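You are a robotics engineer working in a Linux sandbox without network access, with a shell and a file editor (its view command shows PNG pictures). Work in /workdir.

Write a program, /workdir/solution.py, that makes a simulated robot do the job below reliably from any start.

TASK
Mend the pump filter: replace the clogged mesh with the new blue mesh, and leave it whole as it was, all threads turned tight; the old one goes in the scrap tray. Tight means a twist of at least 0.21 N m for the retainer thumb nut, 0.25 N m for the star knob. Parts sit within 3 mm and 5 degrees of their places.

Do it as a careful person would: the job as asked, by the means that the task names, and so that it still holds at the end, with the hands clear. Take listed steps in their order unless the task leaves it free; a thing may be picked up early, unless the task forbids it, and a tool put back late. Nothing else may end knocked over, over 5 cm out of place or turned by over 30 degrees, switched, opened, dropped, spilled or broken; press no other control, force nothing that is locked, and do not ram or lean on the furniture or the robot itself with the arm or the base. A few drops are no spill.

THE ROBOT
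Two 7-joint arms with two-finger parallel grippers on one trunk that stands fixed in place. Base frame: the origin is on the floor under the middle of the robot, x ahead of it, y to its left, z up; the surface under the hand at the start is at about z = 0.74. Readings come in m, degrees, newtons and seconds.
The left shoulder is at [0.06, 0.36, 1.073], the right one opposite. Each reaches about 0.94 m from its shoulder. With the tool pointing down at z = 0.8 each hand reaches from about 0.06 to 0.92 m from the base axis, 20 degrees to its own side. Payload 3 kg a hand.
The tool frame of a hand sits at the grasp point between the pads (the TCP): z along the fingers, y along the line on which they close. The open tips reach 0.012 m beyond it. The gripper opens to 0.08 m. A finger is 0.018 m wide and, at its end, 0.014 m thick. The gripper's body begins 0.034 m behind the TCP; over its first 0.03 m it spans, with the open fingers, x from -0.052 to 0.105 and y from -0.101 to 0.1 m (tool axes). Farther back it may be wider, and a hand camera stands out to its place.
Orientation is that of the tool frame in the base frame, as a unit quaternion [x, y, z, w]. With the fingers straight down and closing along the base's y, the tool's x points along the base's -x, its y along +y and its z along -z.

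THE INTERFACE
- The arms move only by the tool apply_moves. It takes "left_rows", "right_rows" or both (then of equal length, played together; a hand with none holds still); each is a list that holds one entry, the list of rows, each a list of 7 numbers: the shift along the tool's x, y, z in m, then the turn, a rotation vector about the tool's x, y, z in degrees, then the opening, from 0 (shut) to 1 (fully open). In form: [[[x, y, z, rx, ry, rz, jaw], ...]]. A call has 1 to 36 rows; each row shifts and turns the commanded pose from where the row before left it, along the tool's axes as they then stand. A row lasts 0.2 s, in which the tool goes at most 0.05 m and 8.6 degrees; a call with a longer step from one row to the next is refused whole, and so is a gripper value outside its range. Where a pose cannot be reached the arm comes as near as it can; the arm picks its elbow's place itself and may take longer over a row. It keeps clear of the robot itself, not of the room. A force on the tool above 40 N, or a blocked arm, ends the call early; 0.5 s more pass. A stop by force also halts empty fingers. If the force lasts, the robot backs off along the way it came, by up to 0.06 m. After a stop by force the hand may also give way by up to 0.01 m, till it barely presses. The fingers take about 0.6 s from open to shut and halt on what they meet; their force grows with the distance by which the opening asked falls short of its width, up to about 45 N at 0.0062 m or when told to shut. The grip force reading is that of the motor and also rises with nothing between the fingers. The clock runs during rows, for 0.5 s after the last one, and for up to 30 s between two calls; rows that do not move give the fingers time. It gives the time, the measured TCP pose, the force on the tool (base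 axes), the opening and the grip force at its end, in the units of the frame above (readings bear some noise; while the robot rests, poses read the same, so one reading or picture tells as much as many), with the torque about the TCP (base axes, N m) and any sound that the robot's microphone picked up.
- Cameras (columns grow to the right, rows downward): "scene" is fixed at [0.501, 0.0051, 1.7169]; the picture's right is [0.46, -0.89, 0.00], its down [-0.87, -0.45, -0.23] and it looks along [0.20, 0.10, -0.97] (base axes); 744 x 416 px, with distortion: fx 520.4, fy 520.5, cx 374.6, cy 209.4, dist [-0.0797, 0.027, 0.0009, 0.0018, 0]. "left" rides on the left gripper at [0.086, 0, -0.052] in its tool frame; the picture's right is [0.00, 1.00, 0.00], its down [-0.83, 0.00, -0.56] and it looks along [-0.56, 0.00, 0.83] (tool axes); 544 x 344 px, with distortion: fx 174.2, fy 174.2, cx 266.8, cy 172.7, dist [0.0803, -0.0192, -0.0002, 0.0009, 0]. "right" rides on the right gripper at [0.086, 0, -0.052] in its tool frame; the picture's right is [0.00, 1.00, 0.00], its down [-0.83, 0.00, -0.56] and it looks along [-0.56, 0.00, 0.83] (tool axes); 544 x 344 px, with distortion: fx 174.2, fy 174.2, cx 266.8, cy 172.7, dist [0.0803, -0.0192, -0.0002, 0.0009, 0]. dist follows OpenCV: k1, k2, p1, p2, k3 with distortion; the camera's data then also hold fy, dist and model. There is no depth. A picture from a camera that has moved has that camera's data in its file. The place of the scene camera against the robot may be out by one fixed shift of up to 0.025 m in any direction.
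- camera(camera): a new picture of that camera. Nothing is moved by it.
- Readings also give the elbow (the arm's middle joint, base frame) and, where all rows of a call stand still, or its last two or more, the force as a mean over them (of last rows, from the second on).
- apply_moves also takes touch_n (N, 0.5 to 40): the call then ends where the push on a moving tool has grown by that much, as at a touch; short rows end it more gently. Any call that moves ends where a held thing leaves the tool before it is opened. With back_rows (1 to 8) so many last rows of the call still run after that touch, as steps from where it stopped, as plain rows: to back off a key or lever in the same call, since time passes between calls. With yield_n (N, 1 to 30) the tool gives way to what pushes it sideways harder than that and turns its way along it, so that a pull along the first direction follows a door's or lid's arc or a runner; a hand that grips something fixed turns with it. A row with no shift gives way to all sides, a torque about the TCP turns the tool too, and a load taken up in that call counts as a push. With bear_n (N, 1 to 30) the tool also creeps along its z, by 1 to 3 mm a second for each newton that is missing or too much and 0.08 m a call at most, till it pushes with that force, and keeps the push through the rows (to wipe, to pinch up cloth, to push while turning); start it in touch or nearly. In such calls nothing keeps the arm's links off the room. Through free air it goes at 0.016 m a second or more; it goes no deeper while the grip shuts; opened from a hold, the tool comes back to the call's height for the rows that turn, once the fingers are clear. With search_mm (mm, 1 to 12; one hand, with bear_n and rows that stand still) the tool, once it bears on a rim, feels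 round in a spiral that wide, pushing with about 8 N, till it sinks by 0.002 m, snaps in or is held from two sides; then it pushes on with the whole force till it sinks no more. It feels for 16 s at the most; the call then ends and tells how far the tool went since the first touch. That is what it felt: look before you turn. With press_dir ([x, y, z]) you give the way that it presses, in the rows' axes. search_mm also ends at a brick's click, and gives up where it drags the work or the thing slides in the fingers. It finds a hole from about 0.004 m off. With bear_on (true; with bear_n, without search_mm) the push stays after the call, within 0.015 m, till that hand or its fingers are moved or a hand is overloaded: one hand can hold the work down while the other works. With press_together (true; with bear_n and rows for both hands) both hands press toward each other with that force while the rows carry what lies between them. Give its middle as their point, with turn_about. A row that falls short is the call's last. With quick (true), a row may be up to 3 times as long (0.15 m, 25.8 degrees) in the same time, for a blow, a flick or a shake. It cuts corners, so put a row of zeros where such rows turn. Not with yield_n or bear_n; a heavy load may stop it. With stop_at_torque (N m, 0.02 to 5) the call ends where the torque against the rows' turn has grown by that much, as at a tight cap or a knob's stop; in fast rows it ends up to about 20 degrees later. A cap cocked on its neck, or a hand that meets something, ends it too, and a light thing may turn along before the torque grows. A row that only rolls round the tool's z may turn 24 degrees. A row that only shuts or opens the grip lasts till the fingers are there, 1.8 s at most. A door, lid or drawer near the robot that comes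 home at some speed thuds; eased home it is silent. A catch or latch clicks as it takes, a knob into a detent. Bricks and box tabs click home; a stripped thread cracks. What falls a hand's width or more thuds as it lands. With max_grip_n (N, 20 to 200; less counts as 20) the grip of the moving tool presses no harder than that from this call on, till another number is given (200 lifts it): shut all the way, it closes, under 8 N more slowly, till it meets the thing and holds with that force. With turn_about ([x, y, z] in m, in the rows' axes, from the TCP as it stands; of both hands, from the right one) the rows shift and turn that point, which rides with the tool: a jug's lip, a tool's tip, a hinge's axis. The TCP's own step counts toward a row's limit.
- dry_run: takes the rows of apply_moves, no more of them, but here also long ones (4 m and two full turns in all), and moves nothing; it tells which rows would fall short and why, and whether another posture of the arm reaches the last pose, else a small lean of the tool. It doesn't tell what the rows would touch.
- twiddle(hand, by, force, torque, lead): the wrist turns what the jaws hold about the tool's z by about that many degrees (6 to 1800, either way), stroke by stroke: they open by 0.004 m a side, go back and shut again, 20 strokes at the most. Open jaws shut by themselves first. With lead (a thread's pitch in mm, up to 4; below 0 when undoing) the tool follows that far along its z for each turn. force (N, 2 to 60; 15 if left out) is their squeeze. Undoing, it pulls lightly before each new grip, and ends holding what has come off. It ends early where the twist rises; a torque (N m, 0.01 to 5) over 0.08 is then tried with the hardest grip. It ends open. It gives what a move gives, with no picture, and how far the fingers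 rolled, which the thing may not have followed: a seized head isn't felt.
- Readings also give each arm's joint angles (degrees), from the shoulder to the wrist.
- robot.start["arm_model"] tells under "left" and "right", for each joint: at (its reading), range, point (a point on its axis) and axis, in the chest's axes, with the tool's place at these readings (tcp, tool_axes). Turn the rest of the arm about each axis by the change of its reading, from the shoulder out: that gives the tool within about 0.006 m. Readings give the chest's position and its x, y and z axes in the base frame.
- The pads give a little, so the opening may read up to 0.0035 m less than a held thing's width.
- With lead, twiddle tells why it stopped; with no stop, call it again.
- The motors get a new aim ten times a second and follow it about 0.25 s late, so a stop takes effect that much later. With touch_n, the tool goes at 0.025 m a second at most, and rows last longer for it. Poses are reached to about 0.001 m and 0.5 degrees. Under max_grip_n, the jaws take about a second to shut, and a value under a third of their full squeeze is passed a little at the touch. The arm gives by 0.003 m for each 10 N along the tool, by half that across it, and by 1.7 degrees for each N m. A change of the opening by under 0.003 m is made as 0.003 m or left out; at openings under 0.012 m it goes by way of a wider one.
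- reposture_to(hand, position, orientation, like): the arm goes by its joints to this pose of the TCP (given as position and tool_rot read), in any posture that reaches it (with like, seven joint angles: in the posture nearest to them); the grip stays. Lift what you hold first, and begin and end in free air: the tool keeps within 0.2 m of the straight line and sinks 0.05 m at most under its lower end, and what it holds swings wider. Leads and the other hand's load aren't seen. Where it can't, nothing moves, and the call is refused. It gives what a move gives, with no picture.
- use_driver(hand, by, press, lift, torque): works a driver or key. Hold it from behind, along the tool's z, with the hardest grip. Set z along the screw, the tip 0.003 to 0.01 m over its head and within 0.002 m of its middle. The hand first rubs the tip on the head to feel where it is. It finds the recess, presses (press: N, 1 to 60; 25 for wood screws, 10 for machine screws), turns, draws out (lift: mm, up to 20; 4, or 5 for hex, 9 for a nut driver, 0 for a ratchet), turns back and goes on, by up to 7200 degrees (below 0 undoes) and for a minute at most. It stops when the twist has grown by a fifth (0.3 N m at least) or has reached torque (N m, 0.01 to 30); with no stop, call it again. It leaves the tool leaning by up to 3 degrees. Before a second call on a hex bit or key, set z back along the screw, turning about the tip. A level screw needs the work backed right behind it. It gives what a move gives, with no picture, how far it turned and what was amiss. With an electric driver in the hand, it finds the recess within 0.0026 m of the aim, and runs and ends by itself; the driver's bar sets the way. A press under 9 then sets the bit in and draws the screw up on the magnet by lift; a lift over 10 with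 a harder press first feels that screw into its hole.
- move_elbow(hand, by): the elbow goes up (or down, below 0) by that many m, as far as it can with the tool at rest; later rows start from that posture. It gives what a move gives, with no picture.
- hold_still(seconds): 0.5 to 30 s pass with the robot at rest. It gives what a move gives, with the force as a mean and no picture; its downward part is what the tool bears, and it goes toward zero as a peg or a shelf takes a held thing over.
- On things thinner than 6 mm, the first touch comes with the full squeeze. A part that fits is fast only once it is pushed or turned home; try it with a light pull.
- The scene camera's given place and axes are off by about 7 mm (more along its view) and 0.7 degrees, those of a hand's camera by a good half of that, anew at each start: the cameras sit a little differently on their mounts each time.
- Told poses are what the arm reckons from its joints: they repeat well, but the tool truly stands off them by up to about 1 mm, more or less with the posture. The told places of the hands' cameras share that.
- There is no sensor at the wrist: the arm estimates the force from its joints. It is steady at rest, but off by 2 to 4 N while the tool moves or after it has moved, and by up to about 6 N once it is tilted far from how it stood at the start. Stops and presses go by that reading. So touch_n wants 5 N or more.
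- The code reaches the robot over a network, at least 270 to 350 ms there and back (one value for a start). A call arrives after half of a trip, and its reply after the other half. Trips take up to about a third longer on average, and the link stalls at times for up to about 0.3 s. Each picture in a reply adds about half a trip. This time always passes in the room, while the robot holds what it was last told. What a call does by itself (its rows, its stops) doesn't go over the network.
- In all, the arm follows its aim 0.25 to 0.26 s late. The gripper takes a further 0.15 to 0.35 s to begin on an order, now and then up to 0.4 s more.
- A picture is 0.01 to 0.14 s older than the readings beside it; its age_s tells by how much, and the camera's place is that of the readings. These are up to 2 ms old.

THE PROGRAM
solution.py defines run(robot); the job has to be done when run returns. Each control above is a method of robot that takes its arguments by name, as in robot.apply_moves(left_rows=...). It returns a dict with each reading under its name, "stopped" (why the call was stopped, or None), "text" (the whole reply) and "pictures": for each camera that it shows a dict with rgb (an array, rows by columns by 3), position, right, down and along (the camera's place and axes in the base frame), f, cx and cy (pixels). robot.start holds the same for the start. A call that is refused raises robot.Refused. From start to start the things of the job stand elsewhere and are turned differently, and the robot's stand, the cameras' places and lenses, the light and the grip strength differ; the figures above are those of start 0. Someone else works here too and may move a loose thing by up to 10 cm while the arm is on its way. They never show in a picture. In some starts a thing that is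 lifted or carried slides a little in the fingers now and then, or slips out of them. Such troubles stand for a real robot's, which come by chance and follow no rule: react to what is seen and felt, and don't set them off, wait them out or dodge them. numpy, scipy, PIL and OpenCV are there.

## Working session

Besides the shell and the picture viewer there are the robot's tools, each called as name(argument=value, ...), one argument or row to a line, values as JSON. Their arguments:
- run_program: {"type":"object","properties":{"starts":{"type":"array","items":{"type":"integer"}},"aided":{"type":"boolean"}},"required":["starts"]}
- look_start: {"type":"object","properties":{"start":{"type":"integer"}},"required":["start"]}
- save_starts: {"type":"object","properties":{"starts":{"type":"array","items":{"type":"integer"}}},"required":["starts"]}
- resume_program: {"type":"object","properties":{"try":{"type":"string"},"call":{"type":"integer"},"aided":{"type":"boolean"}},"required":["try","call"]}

Start 0 reads:
clock: 0.0
left_position: [0.5835, 0.2632, 1.0545]
left_tool_rot: [0.0, 1.0, 0.0, 0.0]
left_wrist_force: [0.0, 0.1, 0.0]
left_wrist_torque: [0.0, 0.0, -0.01]
left_gripper_width: 0.0799
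left_finger_force: 0.1
left_joint angles: [8.0, -1.6, 2.5, 123.0, 0.1, 58.6, 10.4]
left_elbow: [0.1318, 0.3461, 1.3911]
right_position: [0.5666, -0.2855, 1.0621]
right_tool_rot: [0.0, 1.0, 0.0, 0.0]
right_wrist_force: [-0.2, -0.1, -0.2]
right_wrist_torque: [0.0, -0.02, 0.01]
right_gripper_width: 0.0799
right_finger_force: 0.1
right_joint angles: [5.3, -5.5, 3.0, 126.3, 0.3, 59.1, 8.1]
right_elbow: [0.1109, -0.351, 1.3949]
chest position: [-0.0002, 0.0002, 1.073]
chest axes: [[1.0, 0.0, 0.0], [0.0, 1.0, 0.0], [0.0, 0.0, 1.0]]
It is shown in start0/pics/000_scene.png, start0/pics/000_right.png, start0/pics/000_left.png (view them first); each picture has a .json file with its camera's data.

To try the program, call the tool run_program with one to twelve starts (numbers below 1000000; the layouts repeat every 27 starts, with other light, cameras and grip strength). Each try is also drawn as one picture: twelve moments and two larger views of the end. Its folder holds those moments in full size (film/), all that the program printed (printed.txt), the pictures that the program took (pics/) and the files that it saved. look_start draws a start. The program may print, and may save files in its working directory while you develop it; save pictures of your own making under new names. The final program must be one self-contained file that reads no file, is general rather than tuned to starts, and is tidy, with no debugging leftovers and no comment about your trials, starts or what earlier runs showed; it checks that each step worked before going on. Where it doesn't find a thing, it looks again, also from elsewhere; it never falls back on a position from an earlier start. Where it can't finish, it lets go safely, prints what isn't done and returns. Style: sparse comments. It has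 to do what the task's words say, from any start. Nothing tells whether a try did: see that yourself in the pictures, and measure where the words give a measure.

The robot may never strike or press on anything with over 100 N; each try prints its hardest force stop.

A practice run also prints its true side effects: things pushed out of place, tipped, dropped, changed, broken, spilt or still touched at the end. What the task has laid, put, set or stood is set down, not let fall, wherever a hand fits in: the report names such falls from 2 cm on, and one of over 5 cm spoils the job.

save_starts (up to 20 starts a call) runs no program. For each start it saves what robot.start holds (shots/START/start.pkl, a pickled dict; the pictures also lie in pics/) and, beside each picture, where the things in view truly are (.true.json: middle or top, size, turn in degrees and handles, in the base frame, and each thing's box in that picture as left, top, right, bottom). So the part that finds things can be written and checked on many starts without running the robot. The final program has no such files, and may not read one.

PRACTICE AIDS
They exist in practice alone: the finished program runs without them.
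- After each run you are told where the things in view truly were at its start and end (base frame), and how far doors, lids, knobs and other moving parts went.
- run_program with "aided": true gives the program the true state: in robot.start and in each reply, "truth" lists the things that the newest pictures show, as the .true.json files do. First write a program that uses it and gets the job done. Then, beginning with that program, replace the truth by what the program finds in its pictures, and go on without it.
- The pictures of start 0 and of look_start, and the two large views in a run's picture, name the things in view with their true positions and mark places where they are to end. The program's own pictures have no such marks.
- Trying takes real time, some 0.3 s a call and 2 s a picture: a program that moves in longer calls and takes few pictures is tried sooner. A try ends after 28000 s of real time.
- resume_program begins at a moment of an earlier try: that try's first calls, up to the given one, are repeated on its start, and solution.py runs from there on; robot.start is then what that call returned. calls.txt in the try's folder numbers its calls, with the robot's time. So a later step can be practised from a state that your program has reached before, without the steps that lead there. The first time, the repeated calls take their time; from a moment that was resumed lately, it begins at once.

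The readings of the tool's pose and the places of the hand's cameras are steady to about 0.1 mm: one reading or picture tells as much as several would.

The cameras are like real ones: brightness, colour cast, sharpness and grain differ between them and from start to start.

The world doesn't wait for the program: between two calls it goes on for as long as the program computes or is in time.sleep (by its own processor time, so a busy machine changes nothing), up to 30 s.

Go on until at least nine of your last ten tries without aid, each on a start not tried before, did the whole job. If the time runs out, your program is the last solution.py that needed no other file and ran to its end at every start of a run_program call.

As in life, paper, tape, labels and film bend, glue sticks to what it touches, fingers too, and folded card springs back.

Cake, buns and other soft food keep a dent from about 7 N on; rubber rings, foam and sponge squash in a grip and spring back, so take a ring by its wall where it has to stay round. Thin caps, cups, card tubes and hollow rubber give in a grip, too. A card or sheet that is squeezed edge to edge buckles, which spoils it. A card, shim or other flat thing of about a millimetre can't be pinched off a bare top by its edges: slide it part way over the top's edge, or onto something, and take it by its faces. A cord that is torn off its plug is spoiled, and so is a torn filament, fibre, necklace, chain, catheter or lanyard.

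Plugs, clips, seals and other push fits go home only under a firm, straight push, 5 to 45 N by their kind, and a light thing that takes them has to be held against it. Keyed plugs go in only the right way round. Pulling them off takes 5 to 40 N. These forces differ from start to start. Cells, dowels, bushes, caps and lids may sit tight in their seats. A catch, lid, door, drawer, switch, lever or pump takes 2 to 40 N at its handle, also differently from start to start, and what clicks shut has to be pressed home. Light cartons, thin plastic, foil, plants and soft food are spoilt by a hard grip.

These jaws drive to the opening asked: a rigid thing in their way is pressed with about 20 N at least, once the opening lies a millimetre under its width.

```bash
cd /workdir && ls -laR . | head -50 && cat start0/pics/*.json && nproc && free -g && python3 -V && pip list 2>/dev/null
```

```text
.:
total 16
drwxr-xr-x  4 agent agent 4096 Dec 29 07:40 .
drwxr-xr-x 22 root  root  4096 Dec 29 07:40 ..
drwxr-xr-x  2 agent agent 4096 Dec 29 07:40 pics
drwxr-xr-x  3 agent agent 4096 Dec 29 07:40 start0

./pics:
total 8
drwxr-xr-x 2 agent agent 4096 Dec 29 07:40 .
drwxr-xr-x 4 agent agent 4096 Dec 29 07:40 ..

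./start0:
total 12
drwxr-xr-x 3 agent agent 4096 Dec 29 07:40 .
drwxr-xr-x 4 agent agent 4096 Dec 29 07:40 ..
drwxr-xr-x 2 agent agent 4096 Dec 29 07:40 pics

./start0/pics:
total 980
drwxr-xr-x 2 agent agent   4096 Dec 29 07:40 .
drwxr-xr-x 3 agent agent   4096 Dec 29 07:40 ..
-rw-r--r-- 1 agent agent    272 Jan  1  1970 000_left.json
-rw-r--r-- 1 agent agent 248501 Jan  1  1970 000_left.png
-rw-r--r-- 1 agent agent    274 Jan  1  1970 000_right.json
-rw-r--r-- 1 agent agent 278173 Jan  1  1970 000_right.png
-rw-r--r-- 1 agent agent    273 Jan  1  1970 000_scene.json
-rw-r--r-- 1 agent agent 454059 Jan  1  1970 000_scene.png
{"position": [0.4964, 0.2636, 1.1067], "right": [0.0009, 1.0, -0.0013], "down": [0.8271, 0.0001, 0.562], "along": [0.562, -0.0015, -0.8271], "f": 174.2, "cx": 266.8, "cy": 172.7, "fy": 174.2, "dist": [0.0803, -0.0192, -0.0002, 0.0009, 0], "model": "radial", "age_s": 0.04}{"position": [0.479, -0.2863, 1.1144], "right": [0.0007, 1.0, -0.0016], "down": [0.8268, 0.0003, 0.5624], "along": [0.5624, -0.0018, -0.8268], "f": 174.2, "cx": 266.8, "cy": 172.7, "fy": 174.2, "dist": [0.0803, -0.0192, -0.0002, 0.0009, 0], "model": "radial", "age_s": 0.02}{"position": [0.501, 0.0051, 1.7169], "right": [0.4576, -0.8892, 0.0], "down": [-0.8657, -0.4455, -0.228], "along": [0.2028, 0.1043, -0.9737], "f": 520.4, "cx": 374.6, "cy": 209.4, "fy": 520.5, "dist": [-0.0797, 0.027, 0.0009, 0.0018, 0], "model": "radial", "age_s": 0.099}2
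               total        used        free      shared  buff/cache   available
Mem:               3           0           3           0           0           3
Swap:              0           0           0
Python 3.13.15
```

View /workdir/start0/pics/000_scene.png

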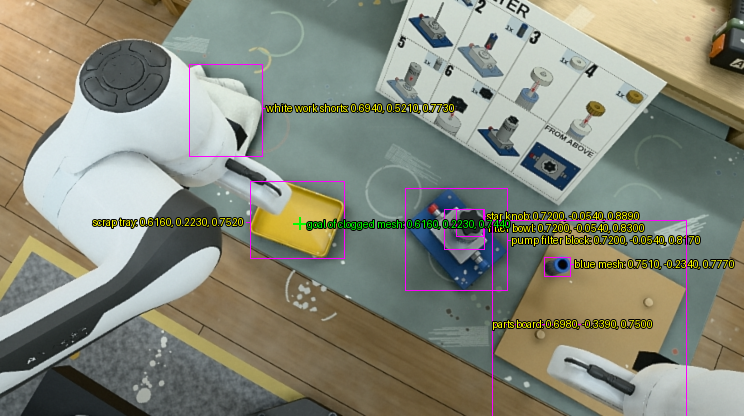

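View /workdir/start0/pics/000_left.png

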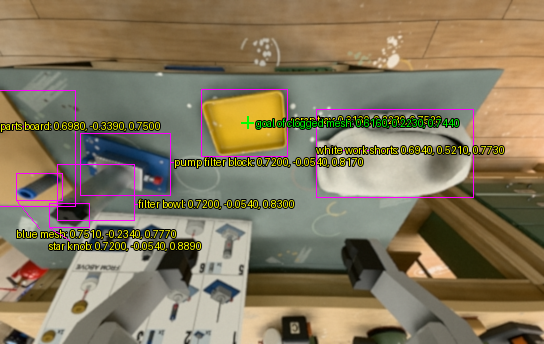

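View /workdir/start0/pics/000_right.png

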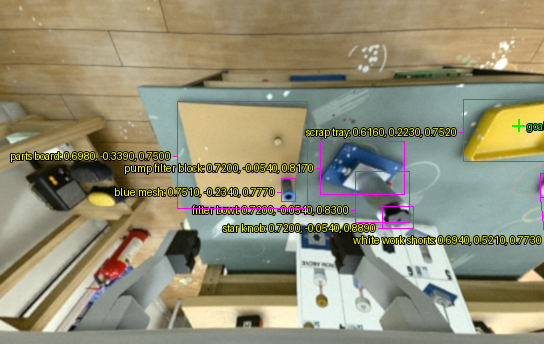

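save_starts(
  starts=[0,1,2,3,4,5,6,7,8,9,10,11,12,13,14,15,16,17,18,19],
)

```text
shots/0: start.pkl, pics/000_scene.true.json, pics/000_right.true.json, pics/000_left.true.json
shots/1: start.pkl, pics/000_scene.true.json, pics/000_right.true.json, pics/000_left.true.json
shots/2: start.pkl, pics/000_scene.true.json, pics/000_right.true.json, pics/000_left.true.json
shots/3: start.pkl, pics/000_scene.true.json, pics/000_right.true.json, pics/000_left.true.json
shots/4: start.pkl, pics/000_scene.true.json, pics/000_right.true.json, pics/000_left.true.json
shots/5: start.pkl, pics/000_scene.true.json, pics/000_right.true.json, pics/000_left.true.json
shots/6: start.pkl, pics/000_scene.true.json, pics/000_right.true.json, pics/000_left.true.json
shots/7: start.pkl, pics/000_scene.true.json, pics/000_right.true.json, pics/000_left.true.json
shots/8: start.pkl, pics/000_scene.true.json, pics/000_right.true.json, pics/000_left.true.json
shots/9: start.pkl, pics/000_scene.true.json, pics/000_right.true.json, pics/000_left.true.json
shots/10: start.pkl, pics/000_scene.true.json, pics/000_right.true.json, pics/000_left.true.json
shots/11: start.pkl, pics/000_scene.true.json, pics/000_right.true.json, pics/000_left.true.json
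shots/12: start.pkl, pics/000_scene.true.json, pics/000_right.true.json, pics/000_left.true.json
shots/13: start.pkl, pics/000_scene.true.json, pics/000_right.true.json, pics/000_left.true.json
shots/14: start.pkl, pics/000_scene.true.json, pics/000_right.true.json, pics/000_left.true.json
shots/15: start.pkl, pics/000_scene.true.json, pics/000_right.true.json, pics/000_left.true.json
shots/16: start.pkl, pics/000_scene.true.json, pics/000_right.true.json, pics/000_left.true.json
shots/17: start.pkl, pics/000_scene.true.json, pics/000_right.true.json, pics/000_left.true.json
shots/18: start.pkl, pics/000_scene.true.json, pics/000_right.true.json, pics/000_left.true.json
shots/19: start.pkl, pics/000_scene.true.json, pics/000_right.true.json, pics/000_left.true.json
```

```bash
cd /workdir && ls -R shots | head -30; cat shots/0/pics/000_scene.true.json; python3 -c "
import numpy, scipy, cv2, PIL
print(numpy.__version__, scipy.__version__, cv2.__version__, PIL.__version__)
import matplotlib"
```

```text
shots:
0
1
10
11
12
13
14
15
16
17
18
19
2
3
4
5
6
7
8
9

shots/0:
pics
start.pkl

shots/0/pics:
000_left.json
000_left.png
000_left.true.json
{"time_s": 0.0, "things": [{"name": "pump filter block", "centre": [0.72, -0.054, 0.817], "size": [0.16, 0.11, 0.154], "yaw": -112.0, "tilt": 0, "foot_top_z": [0.74, 0.894], "box": [405, 188, 507, 290]}, {"name": "blue mesh", "centre": [0.751, -0.234, 0.777], "size": [0.028, 0.028, 0.058], "yaw": 110.0, "tilt": 0, "foot_top_z": [0.748, 0.806], "box": [544, 257, 570, 276]}, {"name": "filter bowl", "centre": [0.72, -0.054, 0.83], "size": [0.052, 0.052, 0.099], "yaw": -112.0, "tilt": 0, "foot_top_z": [0.781, 0.88], "box": [444, 209, 484, 249]}, {"name": "star knob", "centre": [0.72, -0.054, 0.889], "size": [0.042, 0.042, 0.019], "yaw":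 -112.0, "tilt": 0, "foot_top_z": [0.88, 0.899], "box": [456, 209, 483, 236]}, {"name": "scrap", "top": [0.616, 0.223, 0.744], "size": [0.144, 0.104], "yaw": -82.0}, {"name": "scrap tray", "centre": [0.616, 0.223, 0.752], "size": [0.15, 0.11, 0.025], "yaw": -82.0, "tilt": 0, "foot_top_z": [0.74, 0.765], "box": [250, 181, 344, 258]}, {"name": "parts board", "centre": [0.698, -0.339, 0.75], "size": [0.26, 0.28, 0.02], "yaw": -92.0, "tilt": 0, "foot_top_z": [0.74, 0.76], "box": [492, 220, 686, 428]}, {"name": "white work shorts", "centre": [0.694, 0.521, 0.773], "corners": [[0.775, 0.397, 0.743], [0.749, 0.626, 0.741], [0.601, 0.595, 0.774], [0.656, 0.372, 0.742]], "top_z": 0.855, "own_corners": [[0.648, 0.531, 0.741], [0.657, 0.402, 0.741], [0.761, 0.403, 0.746], [0.787, 0.551, 0.742]], "lies_open": 0.18, "neck": [0.714, 0.445, 0.741], "box": [189, 64, 262, 156]}]}2.3.5 1.16.1 4.12.0 12.3.0Traceback (most recent call last):
  File "<string>", line 4, in <module>
    import matplotlib
ModuleNotFoundError: No module named 'matplotlib'
```

```bash
cd /workdir && mkdir -p tmp && python3 -c "
import pickle, json, numpy as np, cv2
s=pickle.load(open('shots/0/start.pkl','rb'))
for k,v in s.items():
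    if k=='pictures':
        for c,p in v.items(): print(c,{a:(b.shape if a=='rgb' else b) for a,b in p.items()})
    else: print(k,repr(v))
for i in range(20):
    t=json.load(open(f'shots/{i}/pics/000_scene.true.json'))
    s=pickle.load(open(f'shots/{i}/start.pkl','rb'))
    print(i, s['left_position'], s['right_position'], s['pictures']['scene']['position'], s['pictures']['scene']['rgb'].shape, s['pictures']['left']['rgb'].shape, s['pictures']['left']['f'])
    for th in t['things']: print('    ',th['name'],th.get('centre',th.get('top')),th.get('size'),th.get('yaw'),th.get('foot_top_z'))
ims=[cv2.resize(cv2.imread(f'shots/{i}/pics/000_scene.png'),(744,416)) for i in range(20)]
for k in range(0,20,6):
    g=ims[k:k+6]
    while len(g)<6: g.append(np.zeros_like(g[0]))
    cv2.imwrite(f'tmp/scenes{k//6}.png',np.vstack([np.hstack(g[j:j+2]) for j in (0,2,4)]))
im=cv2.imread('shots/0/pics/000_scene.png')
cv2.imwrite('tmp/a.png',cv2.resize(im[0:400,360:744],None,fx=3.5,fy=3.5,interpolation=cv2.INTER_CUBIC))
"
```

```text
stopped None
text 'clock: 0.0\nleft_position: [0.5835, 0.2632, 1.0545]\nleft_tool_rot: [0.0, 1.0, 0.0, 0.0]\nleft_wrist_force: [0.0, 0.1, 0.0]\nleft_wrist_torque: [0.0, 0.0, -0.01]\nleft_gripper_width: 0.0799\nleft_finger_force: 0.1\nleft_joint angles: [8.0, -1.6, 2.5, 123.0, 0.1, 58.6, 10.4]\nleft_elbow: [0.1318, 0.3461, 1.3911]\nright_position: [0.5666, -0.2855, 1.0621]\nright_tool_rot: [0.0, 1.0, 0.0, 0.0]\nright_wrist_force: [-0.2, -0.1, -0.2]\nright_wrist_torque: [0.0, -0.02, 0.01]\nright_gripper_width: 0.0799\nright_finger_force: 0.1\nright_joint angles: [5.3, -5.5, 3.0, 126.3, 0.3, 59.1, 8.1]\nright_elbow: [0.1109, -0.351, 1.3949]\nchest position: [-0.0002, 0.0002, 1.073]\nchest axes: [[1.0, 0.0, 0.0], [0.0, 1.0, 0.0], [0.0, 0.0, 1.0]]'
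clock 0.0
left_position [0.5835, 0.2632, 1.0545]
left_tool_rot [0.0, 1.0, 0.0, 0.0]
left_wrist_force [0.0, 0.1, 0.0]
left_wrist_torque [0.0, 0.0, -0.01]
left_gripper_width 0.0799
left_finger_force 0.1
left_joint angles [8.0, -1.6, 2.5, 123.0, 0.1, 58.6, 10.4]
left_elbow [0.1318, 0.3461, 1.3911]
right_position [0.5666, -0.2855, 1.0621]
right_tool_rot [0.0, 1.0, 0.0, 0.0]
right_wrist_force [-0.2, -0.1, -0.2]
right_wrist_torque [0.0, -0.02, 0.01]
right_gripper_width 0.0799
right_finger_force 0.1
right_joint angles [5.3, -5.5, 3.0, 126.3, 0.3, 59.1, 8.1]
right_elbow [0.1109, -0.351, 1.3949]
chest position [-0.0002, 0.0002, 1.073]
chest axes [[1.0, 0.0, 0.0], [0.0, 1.0, 0.0], [0.0, 0.0, 1.0]]
scene {'position': array([0.501 , 0.0051, 1.7169]), 'right': array([ 0.4576, -0.8892,  0.    ]), 'down': array([-0.8657, -0.4455, -0.228 ]), 'along': array([ 0.2028,  0.1043, -0.9737]), 'f': 520.4, 'cx': 374.6, 'cy': 209.4, 'fy': 520.5, 'dist': array([-0.0797,  0.027 ,  0.0009,  0.0018,  0.    ]), 'model': 'radial', 'age_s': 0.099, 'rgb': (416, 744, 3)}
right {'position': array([ 0.479 , -0.2863,  1.1144]), 'right': array([ 7.0e-04,  1.0e+00, -1.6e-03]), 'down': array([8.268e-01, 3.000e-04, 5.624e-01]), 'along': array([ 0.5624, -0.0018, -0.8268]), 'f': 174.2, 'cx': 266.8, 'cy': 172.7, 'fy': 174.2, 'dist': array([ 0.0803, -0.0192, -0.0002,  0.0009,  0.    ]), 'model': 'radial', 'age_s': 0.02, 'rgb': (344, 544, 3)}
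left {'position': array([0.4964, 0.2636, 1.1067]), 'right': array([ 9.0e-04,  1.0e+00, -1.3e-03]), 'down': array([8.271e-01, 1.000e-04, 5.620e-01]), 'along': array([ 0.562 , -0.0015, -0.8271]), 'f': 174.2, 'cx': 266.8, 'cy': 172.7, 'fy': 174.2, 'dist': array([ 0.0803, -0.0192, -0.0002,  0.0009,  0.    ]), 'model': 'radial', 'age_s': 0.04, 'rgb': (344, 544, 3)}
arm_model {'left': {'at': [8.01, -1.59, 2.46, 122.99, 0.07, 58.63, 10.44], 'range': [[-164.0, 164.0], [-99.0, 99.0], [-164.0, 164.0], [6.0, 174.0], [-164.0, 164.0], [-33.0, 179.0], [-209.0, 119.0]], 'point': [[0.06, 0.36, 0.0], [0.06, 0.36, 0.0], [0.0513, 0.3612, 0.3159], [0.1324, 0.3462, 0.3182], [0.497, 0.279, 0.1885], [0.497, 0.279, 0.1885], [0.5835, 0.2631, 0.0815]], 'axis': [[0.0, 0.0, -1.0], [0.1394, 0.9902, 0.0], [0.0275, -0.0039, -0.9996], [0.1818, 0.9833, 0.0012], [-0.8395, 0.1545, 0.5209], [0.1811, 0.9835, 0.0002], [0.0004, -0.0002, 1.0]], 'slides': [False, False, False, False, False, False, False], 'tcp': [0.5835, 0.2631, -0.0185], 'tool_axes': [[-1.0, -0.0001, 0.0004], [-0.0001, 1.0, 0.0002], [-0.0004, 0.0002, -1.0]]}, 'right': {'at': [5.27, -5.45, 3.03, 126.33, 0.33, 59.12, 8.1], 'range': [[-164.0, 164.0], [-99.0, 99.0], [-164.0, 164.0], [6.0, 174.0], [-164.0, 164.0], [-33.0, 179.0], [-209.0, 119.0]], 'point': [[0.06, -0.36, 0.0], [0.06, -0.36, 0.0], [0.0301, -0.3628, 0.3146], [0.1114, -0.3509, 0.3224], [0.4795, -0.2979, 0.1961], [0.4795, -0.2979, 0.1961], [0.5666, -0.2855, 0.0891]], 'axis': [[0.0, 0.0, 1.0], [-0.0918, 0.9958, 0.0], [-0.0946, -0.0087, 0.9955], [-0.144, 0.9896, -0.005], [0.8496, 0.1211, -0.5133], [-0.1411, 0.99, -0.0001], [0.0, -0.0001, -1.0]], 'slides': [False, False, False, False, False, False, False], 'tcp': [0.5666, -0.2855, -0.0109], 'tool_axes': [[-1.0, -0.0002, 0.0], [-0.0002, 1.0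, -0.0001], [0.0, -0.0001, -1.0]]}}
0 [0.5835, 0.2632, 1.0545] [0.5666, -0.2855, 1.0621] [0.501  0.0051 1.7169] (416, 744, 3) (344, 544, 3) 174.2
     pump filter block [0.72, -0.054, 0.817] [0.16, 0.11, 0.154] -112.0 [0.74, 0.894]
     blue mesh [0.751, -0.234, 0.777] [0.028, 0.028, 0.058] 110.0 [0.748, 0.806]
     filter bowl [0.72, -0.054, 0.83] [0.052, 0.052, 0.099] -112.0 [0.781, 0.88]
     star knob [0.72, -0.054, 0.889] [0.042, 0.042, 0.019] -112.0 [0.88, 0.899]
     scrap [0.616, 0.223, 0.744] [0.144, 0.104] -82.0 None
     scrap tray [0.616, 0.223, 0.752] [0.15, 0.11, 0.025] -82.0 [0.74, 0.765]
     parts board [0.698, -0.339, 0.75] [0.26, 0.28, 0.02] -92.0 [0.74, 0.76]
     white work shorts [0.694, 0.521, 0.773] None None None
1 [0.5682, 0.2254, 1.0362] [0.467, -0.2488, 1.1214] [ 0.42   -0.8147  1.1718] (416, 744, 3) (344, 544, 3) 174.2
     pump filter block [0.786, -0.056, 0.817] [0.16, 0.11, 0.154] -62.0 [0.74, 0.894]
     blue mesh [0.72, -0.316, 0.777] [0.028, 0.028, 0.058] -115.0 [0.748, 0.806]
     filter bowl [0.786, -0.056, 0.83] [0.052, 0.052, 0.099] -62.0 [0.781, 0.88]
     star knob [0.786, -0.056, 0.889] [0.042, 0.042, 0.019] -62.0 [0.88, 0.899]
     scrap [0.753, 0.171, 0.744] [0.144, 0.104] -86.0 None
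     scrap tray [0.753, 0.171, 0.752] [0.15, 0.11, 0.025] -86.0 [0.74, 0.765]
     white work shorts [0.694, 0.471, 0.773] None None None
2 [0.5328, 0.1354, 1.041] [0.5214, -0.2651, 1.1022] [ 0.5765 -0.1835  1.6904] (416, 744, 3) (344, 544, 3) 174.2
     pump filter block [0.816, -0.168, 0.817] [0.16, 0.11, 0.154] -110.0 [0.74, 0.894]
     blue mesh [0.841, -0.331, 0.777] [0.028, 0.028, 0.058] 70.0 [0.748, 0.806]
     filter bowl [0.816, -0.168, 0.83] [0.052, 0.052, 0.099] -110.0 [0.781, 0.88]
     star knob [0.816, -0.168, 0.889] [0.042, 0.042, 0.019] -110.0 [0.88, 0.899]
     scrap [0.831, 0.159, 0.744] [0.144, 0.104] -109.0 None
     scrap tray [0.831, 0.159, 0.752] [0.15, 0.11, 0.025] -109.0 [0.74, 0.765]
     white work shorts [0.744, 0.421, 0.773] None None None
3 [0.5393, 0.1545, 1.1328] [0.5104, -0.3026, 1.0294] [ 0.4862 -0.2851  1.6629] (416, 744, 3) (344, 544, 3) 174.2
     pump filter block [0.705, -0.208, 0.817] [0.16, 0.11, 0.154] -112.0 [0.74, 0.894]
     blue mesh [0.711, -0.357, 0.777] [0.028, 0.028, 0.058] -134.0 [0.748, 0.806]
     filter bowl [0.705, -0.208, 0.83] [0.052, 0.052, 0.099] -112.0 [0.781, 0.88]
     star knob [0.705, -0.208, 0.889] [0.042, 0.042, 0.019] -112.0 [0.88, 0.899]
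     scrap [0.819, 0.092, 0.744] [0.144, 0.104] -66.0 None
     parts board [0.789, -0.47, 0.75] [0.26, 0.28, 0.02] -90.0 [0.74, 0.76]
4 [0.5416, 0.1557, 1.099] [0.5415, -0.2706, 1.0408] [ 0.2792 -0.6827  1.1117] (416, 744, 3) (344, 544, 3) 174.2
     pump filter block [0.737, -0.12, 0.817] [0.16, 0.11, 0.154] -63.0 [0.74, 0.894]
     blue mesh [0.803, -0.338, 0.777] [0.028, 0.028, 0.058] -70.0 [0.748, 0.806]
     filter bowl [0.737, -0.12, 0.83] [0.052, 0.052, 0.099] -63.0 [0.781, 0.88]
     star knob [0.737, -0.12, 0.889] [0.042, 0.042, 0.019] -63.0 [0.88, 0.899]
     scrap [0.76, 0.114, 0.744] [0.144, 0.104] -107.0 None
     scrap tray [0.76, 0.114, 0.752] [0.15, 0.11, 0.025] -107.0 [0.74, 0.765]
     parts board [0.78, -0.446, 0.75] [0.26, 0.28, 0.02] -87.0 [0.74, 0.76]
5 [0.6181, 0.1297, 1.0716] [0.4856, -0.2758, 1.1006] [ 0.1185 -1.231   1.9269] (416, 744, 3) (344, 544, 3) 174.2
     pump filter block [0.72, -0.191, 0.817] [0.16, 0.11, 0.154] -45.0 [0.74, 0.894]
     blue mesh [0.588, -0.48, 0.777] [0.028, 0.028, 0.058] 82.0 [0.748, 0.806]
     filter bowl [0.72, -0.191, 0.83] [0.052, 0.052, 0.099] -45.0 [0.781, 0.88]
     star knob [0.72, -0.191, 0.889] [0.042, 0.042, 0.019] -45.0 [0.88, 0.899]
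     scrap [0.776, 0.089, 0.744] [0.144, 0.104] -127.0 None
     scrap tray [0.776, 0.089, 0.752] [0.15, 0.11, 0.025] -127.0 [0.74, 0.765]
     white work shorts [0.694, 0.371, 0.773] None None None
6 [0.5973, 0.1455, 1.0326] [0.4513, -0.2642, 1.052] [ 0.2995 -0.8437  1.0773] (416, 744, 3) (344, 544, 3) 174.2
     pump filter block [0.724, -0.192, 0.817] [0.16, 0.11, 0.154] -137.0 [0.74, 0.894]
     blue mesh [0.633, -0.447, 0.777] [0.028, 0.028, 0.058] -40.0 [0.748, 0.806]
     filter bowl [0.724, -0.192, 0.83] [0.052, 0.052, 0.099] -137.0 [0.781, 0.88]
     star knob [0.724, -0.192, 0.889] [0.042, 0.042, 0.019] -137.0 [0.88, 0.899]
     scrap [0.77, 0.151, 0.744] [0.144, 0.104] -81.0 None
     scrap tray [0.77, 0.151, 0.752] [0.15, 0.11, 0.025] -81.0 [0.74, 0.765]
     white work shorts [0.744, 0.421, 0.773] None None None
     folded work shorts [0.75, 0.219, 0.658] [0.317, 0.278, 0.016] -89.0 [0.65, 0.666]
     folded work shorts [0.745, 0.213, 0.642] [0.317, 0.278, 0.016] -91.0 [0.634, 0.65]
7 [0.5394, 0.2898, 1.0691] [0.4845, -0.1814, 1.0875] [ 0.5194 -0.0949  1.7214] (416, 744, 3) (344, 544, 3) 174.2
     pump filter block [0.773, -0.02, 0.817] [0.16, 0.11, 0.154] -56.0 [0.74, 0.894]
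     blue mesh [0.678, -0.266, 0.777] [0.028, 0.028, 0.058] -178.0 [0.748, 0.806]
     filter bowl [0.773, -0.02, 0.83] [0.052, 0.052, 0.099] -56.0 [0.781, 0.88]
     star knob [0.773, -0.02, 0.889] [0.042, 0.042, 0.019] -56.0 [0.88, 0.899]
     scrap [0.695, 0.247, 0.744] [0.144, 0.104] -70.0 None
     scrap tray [0.695, 0.247, 0.752] [0.15, 0.11, 0.025] -70.0 [0.74, 0.765]
     white work shorts [0.694, 0.521, 0.773] None None None
     parts board [0.71, -0.357, 0.75] [0.26, 0.28, 0.02] -86.0 [0.74, 0.76]
8 [0.5802, 0.2894, 1.1181] [0.6527, -0.2145, 1.0687] [ 0.6274 -0.1294  1.6912] (416, 744, 3) (344, 544, 3) 174.2
     pump filter block [0.769, 0.009, 0.817] [0.16, 0.11, 0.154] -41.0 [0.74, 0.894]
     blue mesh [0.796, -0.231, 0.777] [0.028, 0.028, 0.058] 174.0 [0.748, 0.806]
     filter bowl [0.769, 0.009, 0.83] [0.052, 0.052, 0.099] -41.0 [0.781, 0.88]
     star knob [0.769, 0.009, 0.889] [0.042, 0.042, 0.019] -41.0 [0.88, 0.899]
     scrap [0.84, 0.232, 0.744] [0.144, 0.104] -57.0 None
     parts board [0.818, -0.305, 0.75] [0.26, 0.28, 0.02] -77.0 [0.74, 0.76]
9 [0.6026, 0.1694, 1.053] [0.6169, -0.3103, 1.0814] [-0.2399 -1.3828  2.141 ] (416, 744, 3) (344, 544, 3) 174.2
     pump filter block [0.768, -0.093, 0.817] [0.16, 0.11, 0.154] -109.0 [0.74, 0.894]
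     blue mesh [0.69, -0.299, 0.777] [0.028, 0.028, 0.058] -179.0 [0.748, 0.806]
     filter bowl [0.768, -0.093, 0.83] [0.052, 0.052, 0.099] -109.0 [0.781, 0.88]
     star knob [0.768, -0.093, 0.889] [0.042, 0.042, 0.019] -109.0 [0.88, 0.899]
     scrap [0.775, 0.147, 0.744] [0.144, 0.104] -127.0 None
     scrap tray [0.775, 0.147, 0.752] [0.15, 0.11, 0.025] -127.0 [0.74, 0.765]
     parts board [0.69, -0.413, 0.75] [0.26, 0.28, 0.02] -89.0 [0.74, 0.76]
     white work shorts [0.694, 0.471, 0.773] None None None
     folded work shorts [0.695, 0.263, 0.642] [0.317, 0.278, 0.016] -91.0 [0.634, 0.65]
10 [0.5983, 0.2445, 1.1241] [0.5764, -0.2875, 1.0949] [0.142  1.2566 1.7396] (416, 744, 3) (344, 544, 3) 174.2
     pump filter block [0.791, -0.027, 0.817] [0.16, 0.11, 0.154] -49.0 [0.74, 0.894]
     blue mesh [0.695, -0.259, 0.777] [0.028, 0.028, 0.058] 65.0 [0.748, 0.806]
     filter bowl [0.791, -0.027, 0.83] [0.052, 0.052, 0.099] -49.0 [0.781, 0.88]
     star knob [0.791, -0.027, 0.889] [0.042, 0.042, 0.019] -49.0 [0.88, 0.899]
     scrap [0.811, 0.275, 0.744] [0.144, 0.104] -113.0 None
     parts board [0.827, -0.294, 0.75] [0.26, 0.28, 0.02] -98.0 [0.74, 0.76]
     scrap tray [0.811, 0.275, 0.752] [0.15, 0.11, 0.025] -113.0 [0.74, 0.765]
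11 [0.5514, 0.1177, 1.1331] [0.5124, -0.2894, 1.0921] [ 0.5577 -0.1031  1.7294] (416, 744, 3) (344, 544, 3) 174.2
     pump filter block [0.784, -0.129, 0.817] [0.16, 0.11, 0.154] -126.0 [0.74, 0.894]
     blue mesh [0.725, -0.363, 0.777] [0.028, 0.028, 0.058] 44.0 [0.748, 0.806]
     filter bowl [0.784, -0.129, 0.83] [0.052, 0.052, 0.099] -126.0 [0.781, 0.88]
     star knob [0.784, -0.129, 0.889] [0.042, 0.042, 0.019] -126.0 [0.88, 0.899]
     scrap [0.799, 0.208, 0.744] [0.144, 0.104] -114.0 None
12 [0.5017, 0.1493, 1.0371] [0.4814, -0.2252, 1.0508] [ 0.3459 -0.9813  1.4875] (416, 744, 3) (344, 544, 3) 174.2
     pump filter block [0.791, -0.092, 0.817] [0.16, 0.11, 0.154] -91.0 [0.74, 0.894]
     blue mesh [0.807, -0.336, 0.777] [0.028, 0.028, 0.058] -11.0 [0.748, 0.806]
     filter bowl [0.791, -0.092, 0.83] [0.052, 0.052, 0.099] -91.0 [0.781, 0.88]
     star knob [0.791, -0.092, 0.889] [0.042, 0.042, 0.019] -91.0 [0.88, 0.899]
     scrap [0.845, 0.129, 0.744] [0.144, 0.104] -120.0 None
     white work shorts [0.744, 0.421, 0.773] None None None
13 [0.4582, 0.2612, 1.026] [0.5889, -0.1477, 1.0653] [ 0.4104 -1.3592  1.7108] (416, 744, 3) (344, 544, 3) 174.2
     pump filter block [0.723, -0.001, 0.817] [0.16, 0.11, 0.154] -36.0 [0.74, 0.894]
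     blue mesh [0.666, -0.246, 0.777] [0.028, 0.028, 0.058] 55.0 [0.748, 0.806]
     filter bowl [0.723, -0.001, 0.83] [0.052, 0.052, 0.099] -36.0 [0.781, 0.88]
     star knob [0.723, -0.001, 0.889] [0.042, 0.042, 0.019] -36.0 [0.88, 0.899]
     scrap [0.854, 0.293, 0.744] [0.144, 0.104] -88.0 None
     parts board [0.766, -0.273, 0.75] [0.26, 0.28, 0.02] -96.0 [0.74, 0.76]
14 [0.565, 0.2358, 1.0689] [0.5019, -0.2538, 1.0937] [ 0.4866 -0.0994  1.7177] (416, 744, 3) (344, 544, 3) 174.2
     pump filter block [0.729, -0.063, 0.817] [0.16, 0.11, 0.154] -66.0 [0.74, 0.894]
     blue mesh [0.692, -0.372, 0.777] [0.028, 0.028, 0.058] -167.0 [0.748, 0.806]
     filter bowl [0.729, -0.063, 0.83] [0.052, 0.052, 0.099] -66.0 [0.781, 0.88]
     star knob [0.729, -0.063, 0.889] [0.042, 0.042, 0.019] -66.0 [0.88, 0.899]
     scrap [0.786, 0.178, 0.744] [0.144, 0.104] -84.0 None
     scrap tray [0.786, 0.178, 0.752] [0.15, 0.11, 0.025] -84.0 [0.74, 0.765]
     white work shorts [0.694, 0.471, 0.773] None None None
     parts board [0.695, -0.427, 0.75] [0.26, 0.28, 0.02] -93.0 [0.74, 0.76]
15 [0.5753, 0.1216, 1.0666] [0.4671, -0.3285, 1.0792] [-9.0000e-04 -9.5310e-01  1.1681e+00] (416, 744, 3) (344, 544, 3) 174.2
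     pump filter block [0.734, -0.173, 0.817] [0.16, 0.11, 0.154] -103.0 [0.74, 0.894]
     blue mesh [0.639, -0.336, 0.777] [0.028, 0.028, 0.058] -20.0 [0.748, 0.806]
     filter bowl [0.734, -0.173, 0.83] [0.052, 0.052, 0.099] -103.0 [0.781, 0.88]
     star knob [0.734, -0.173, 0.889] [0.042, 0.042, 0.019] -103.0 [0.88, 0.899]
     scrap [0.66, 0.201, 0.744] [0.144, 0.104] -72.0 None
     scrap tray [0.66, 0.201, 0.752] [0.15, 0.11, 0.025] -72.0 [0.74, 0.765]
     parts board [0.691, -0.43, 0.75] [0.26, 0.28, 0.02] -88.0 [0.74, 0.76]
16 [0.6226, 0.1949, 1.1231] [0.6, -0.2702, 1.1192] [ 0.5642 -0.1855  1.7268] (416, 744, 3) (344, 544, 3) 174.2
     pump filter block [0.797, -0.074, 0.817] [0.16, 0.11, 0.154] -119.0 [0.74, 0.894]
     blue mesh [0.821, -0.363, 0.777] [0.028, 0.028, 0.058] 35.0 [0.748, 0.806]
     filter bowl [0.797, -0.074, 0.83] [0.052, 0.052, 0.099] -119.0 [0.781, 0.88]
     star knob [0.797, -0.074, 0.889] [0.042, 0.042, 0.019] -119.0 [0.88, 0.899]
     scrap [0.913, 0.147, 0.744] [0.144, 0.104] -105.0 None
17 [0.6086, 0.2669, 1.0561] [0.6046, -0.2391, 1.0264] [ 0.1212 -0.5062  1.148 ] (416, 744, 3) (344, 544, 3) 174.2
     pump filter block [0.69, -0.078, 0.817] [0.16, 0.11, 0.154] -54.0 [0.74, 0.894]
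     blue mesh [0.664, -0.235, 0.777] [0.028, 0.028, 0.058] -29.0 [0.748, 0.806]
     filter bowl [0.69, -0.078, 0.83] [0.052, 0.052, 0.099] -54.0 [0.781, 0.88]
     star knob [0.69, -0.078, 0.889] [0.042, 0.042, 0.019] -54.0 [0.88, 0.899]
     scrap [0.647, 0.219, 0.744] [0.144, 0.104] -101.0 None
     scrap tray [0.647, 0.219, 0.752] [0.15, 0.11, 0.025] -101.0 [0.74, 0.765]
     parts board [0.708, -0.363, 0.75] [0.26, 0.28, 0.02] -96.0 [0.74, 0.76]
     white work shorts [0.694, 0.521, 0.773] None None None
     folded work shorts [0.7, 0.319, 0.658] [0.317, 0.278, 0.016] -89.0 [0.65, 0.666]
     folded work shorts [0.695, 0.313, 0.642] [0.317, 0.278, 0.016] -91.0 [0.634, 0.65]
18 [0.515, 0.1052, 1.0626] [0.6182, -0.3071, 1.0317] [ 0.5732 -0.2407  1.6912] (416, 744, 3) (344, 544, 3) 174.2
     pump filter block [0.796, -0.135, 0.817] [0.16, 0.11, 0.154] -65.0 [0.74, 0.894]
     blue mesh [0.854, -0.351, 0.777] [0.028, 0.028, 0.058] -94.0 [0.748, 0.806]
     filter bowl [0.796, -0.135, 0.83] [0.052, 0.052, 0.099] -65.0 [0.781, 0.88]
     star knob [0.796, -0.135, 0.889] [0.042, 0.042, 0.019] -65.0 [0.88, 0.899]
     scrap [0.738, 0.138, 0.744] [0.144, 0.104] -57.0 None
     parts board [0.781, -0.458, 0.75] [0.26, 0.28, 0.02] -97.0 [0.74, 0.76]
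     scrap tray [0.738, 0.138, 0.752] [0.15, 0.11, 0.025] -57.0 [0.74, 0.765]
19 [0.5574, 0.2516, 1.0974] [0.5607, -0.2606, 1.0406] [ 0.6262 -0.8221  1.185 ] (416, 744, 3) (344, 544, 3) 174.2
     pump filter block [0.744, -0.058, 0.817] [0.16, 0.11, 0.154] -65.0 [0.74, 0.894]
     blue mesh [0.578, -0.341, 0.777] [0.028, 0.028, 0.058] -86.0 [0.748, 0.806]
     filter bowl [0.744, -0.058, 0.83] [0.052, 0.052, 0.099] -65.0 [0.781, 0.88]
     star knob [0.744, -0.058, 0.889] [0.042, 0.042, 0.019] -65.0 [0.88, 0.899]
     scrap [0.832, 0.164, 0.744] [0.144, 0.104] -76.0 None
     parts board [0.718, -0.361, 0.75] [0.26, 0.28, 0.02] -74.0 [0.74, 0.76]
     white work shorts [0.694, 0.471, 0.773] None None None
```

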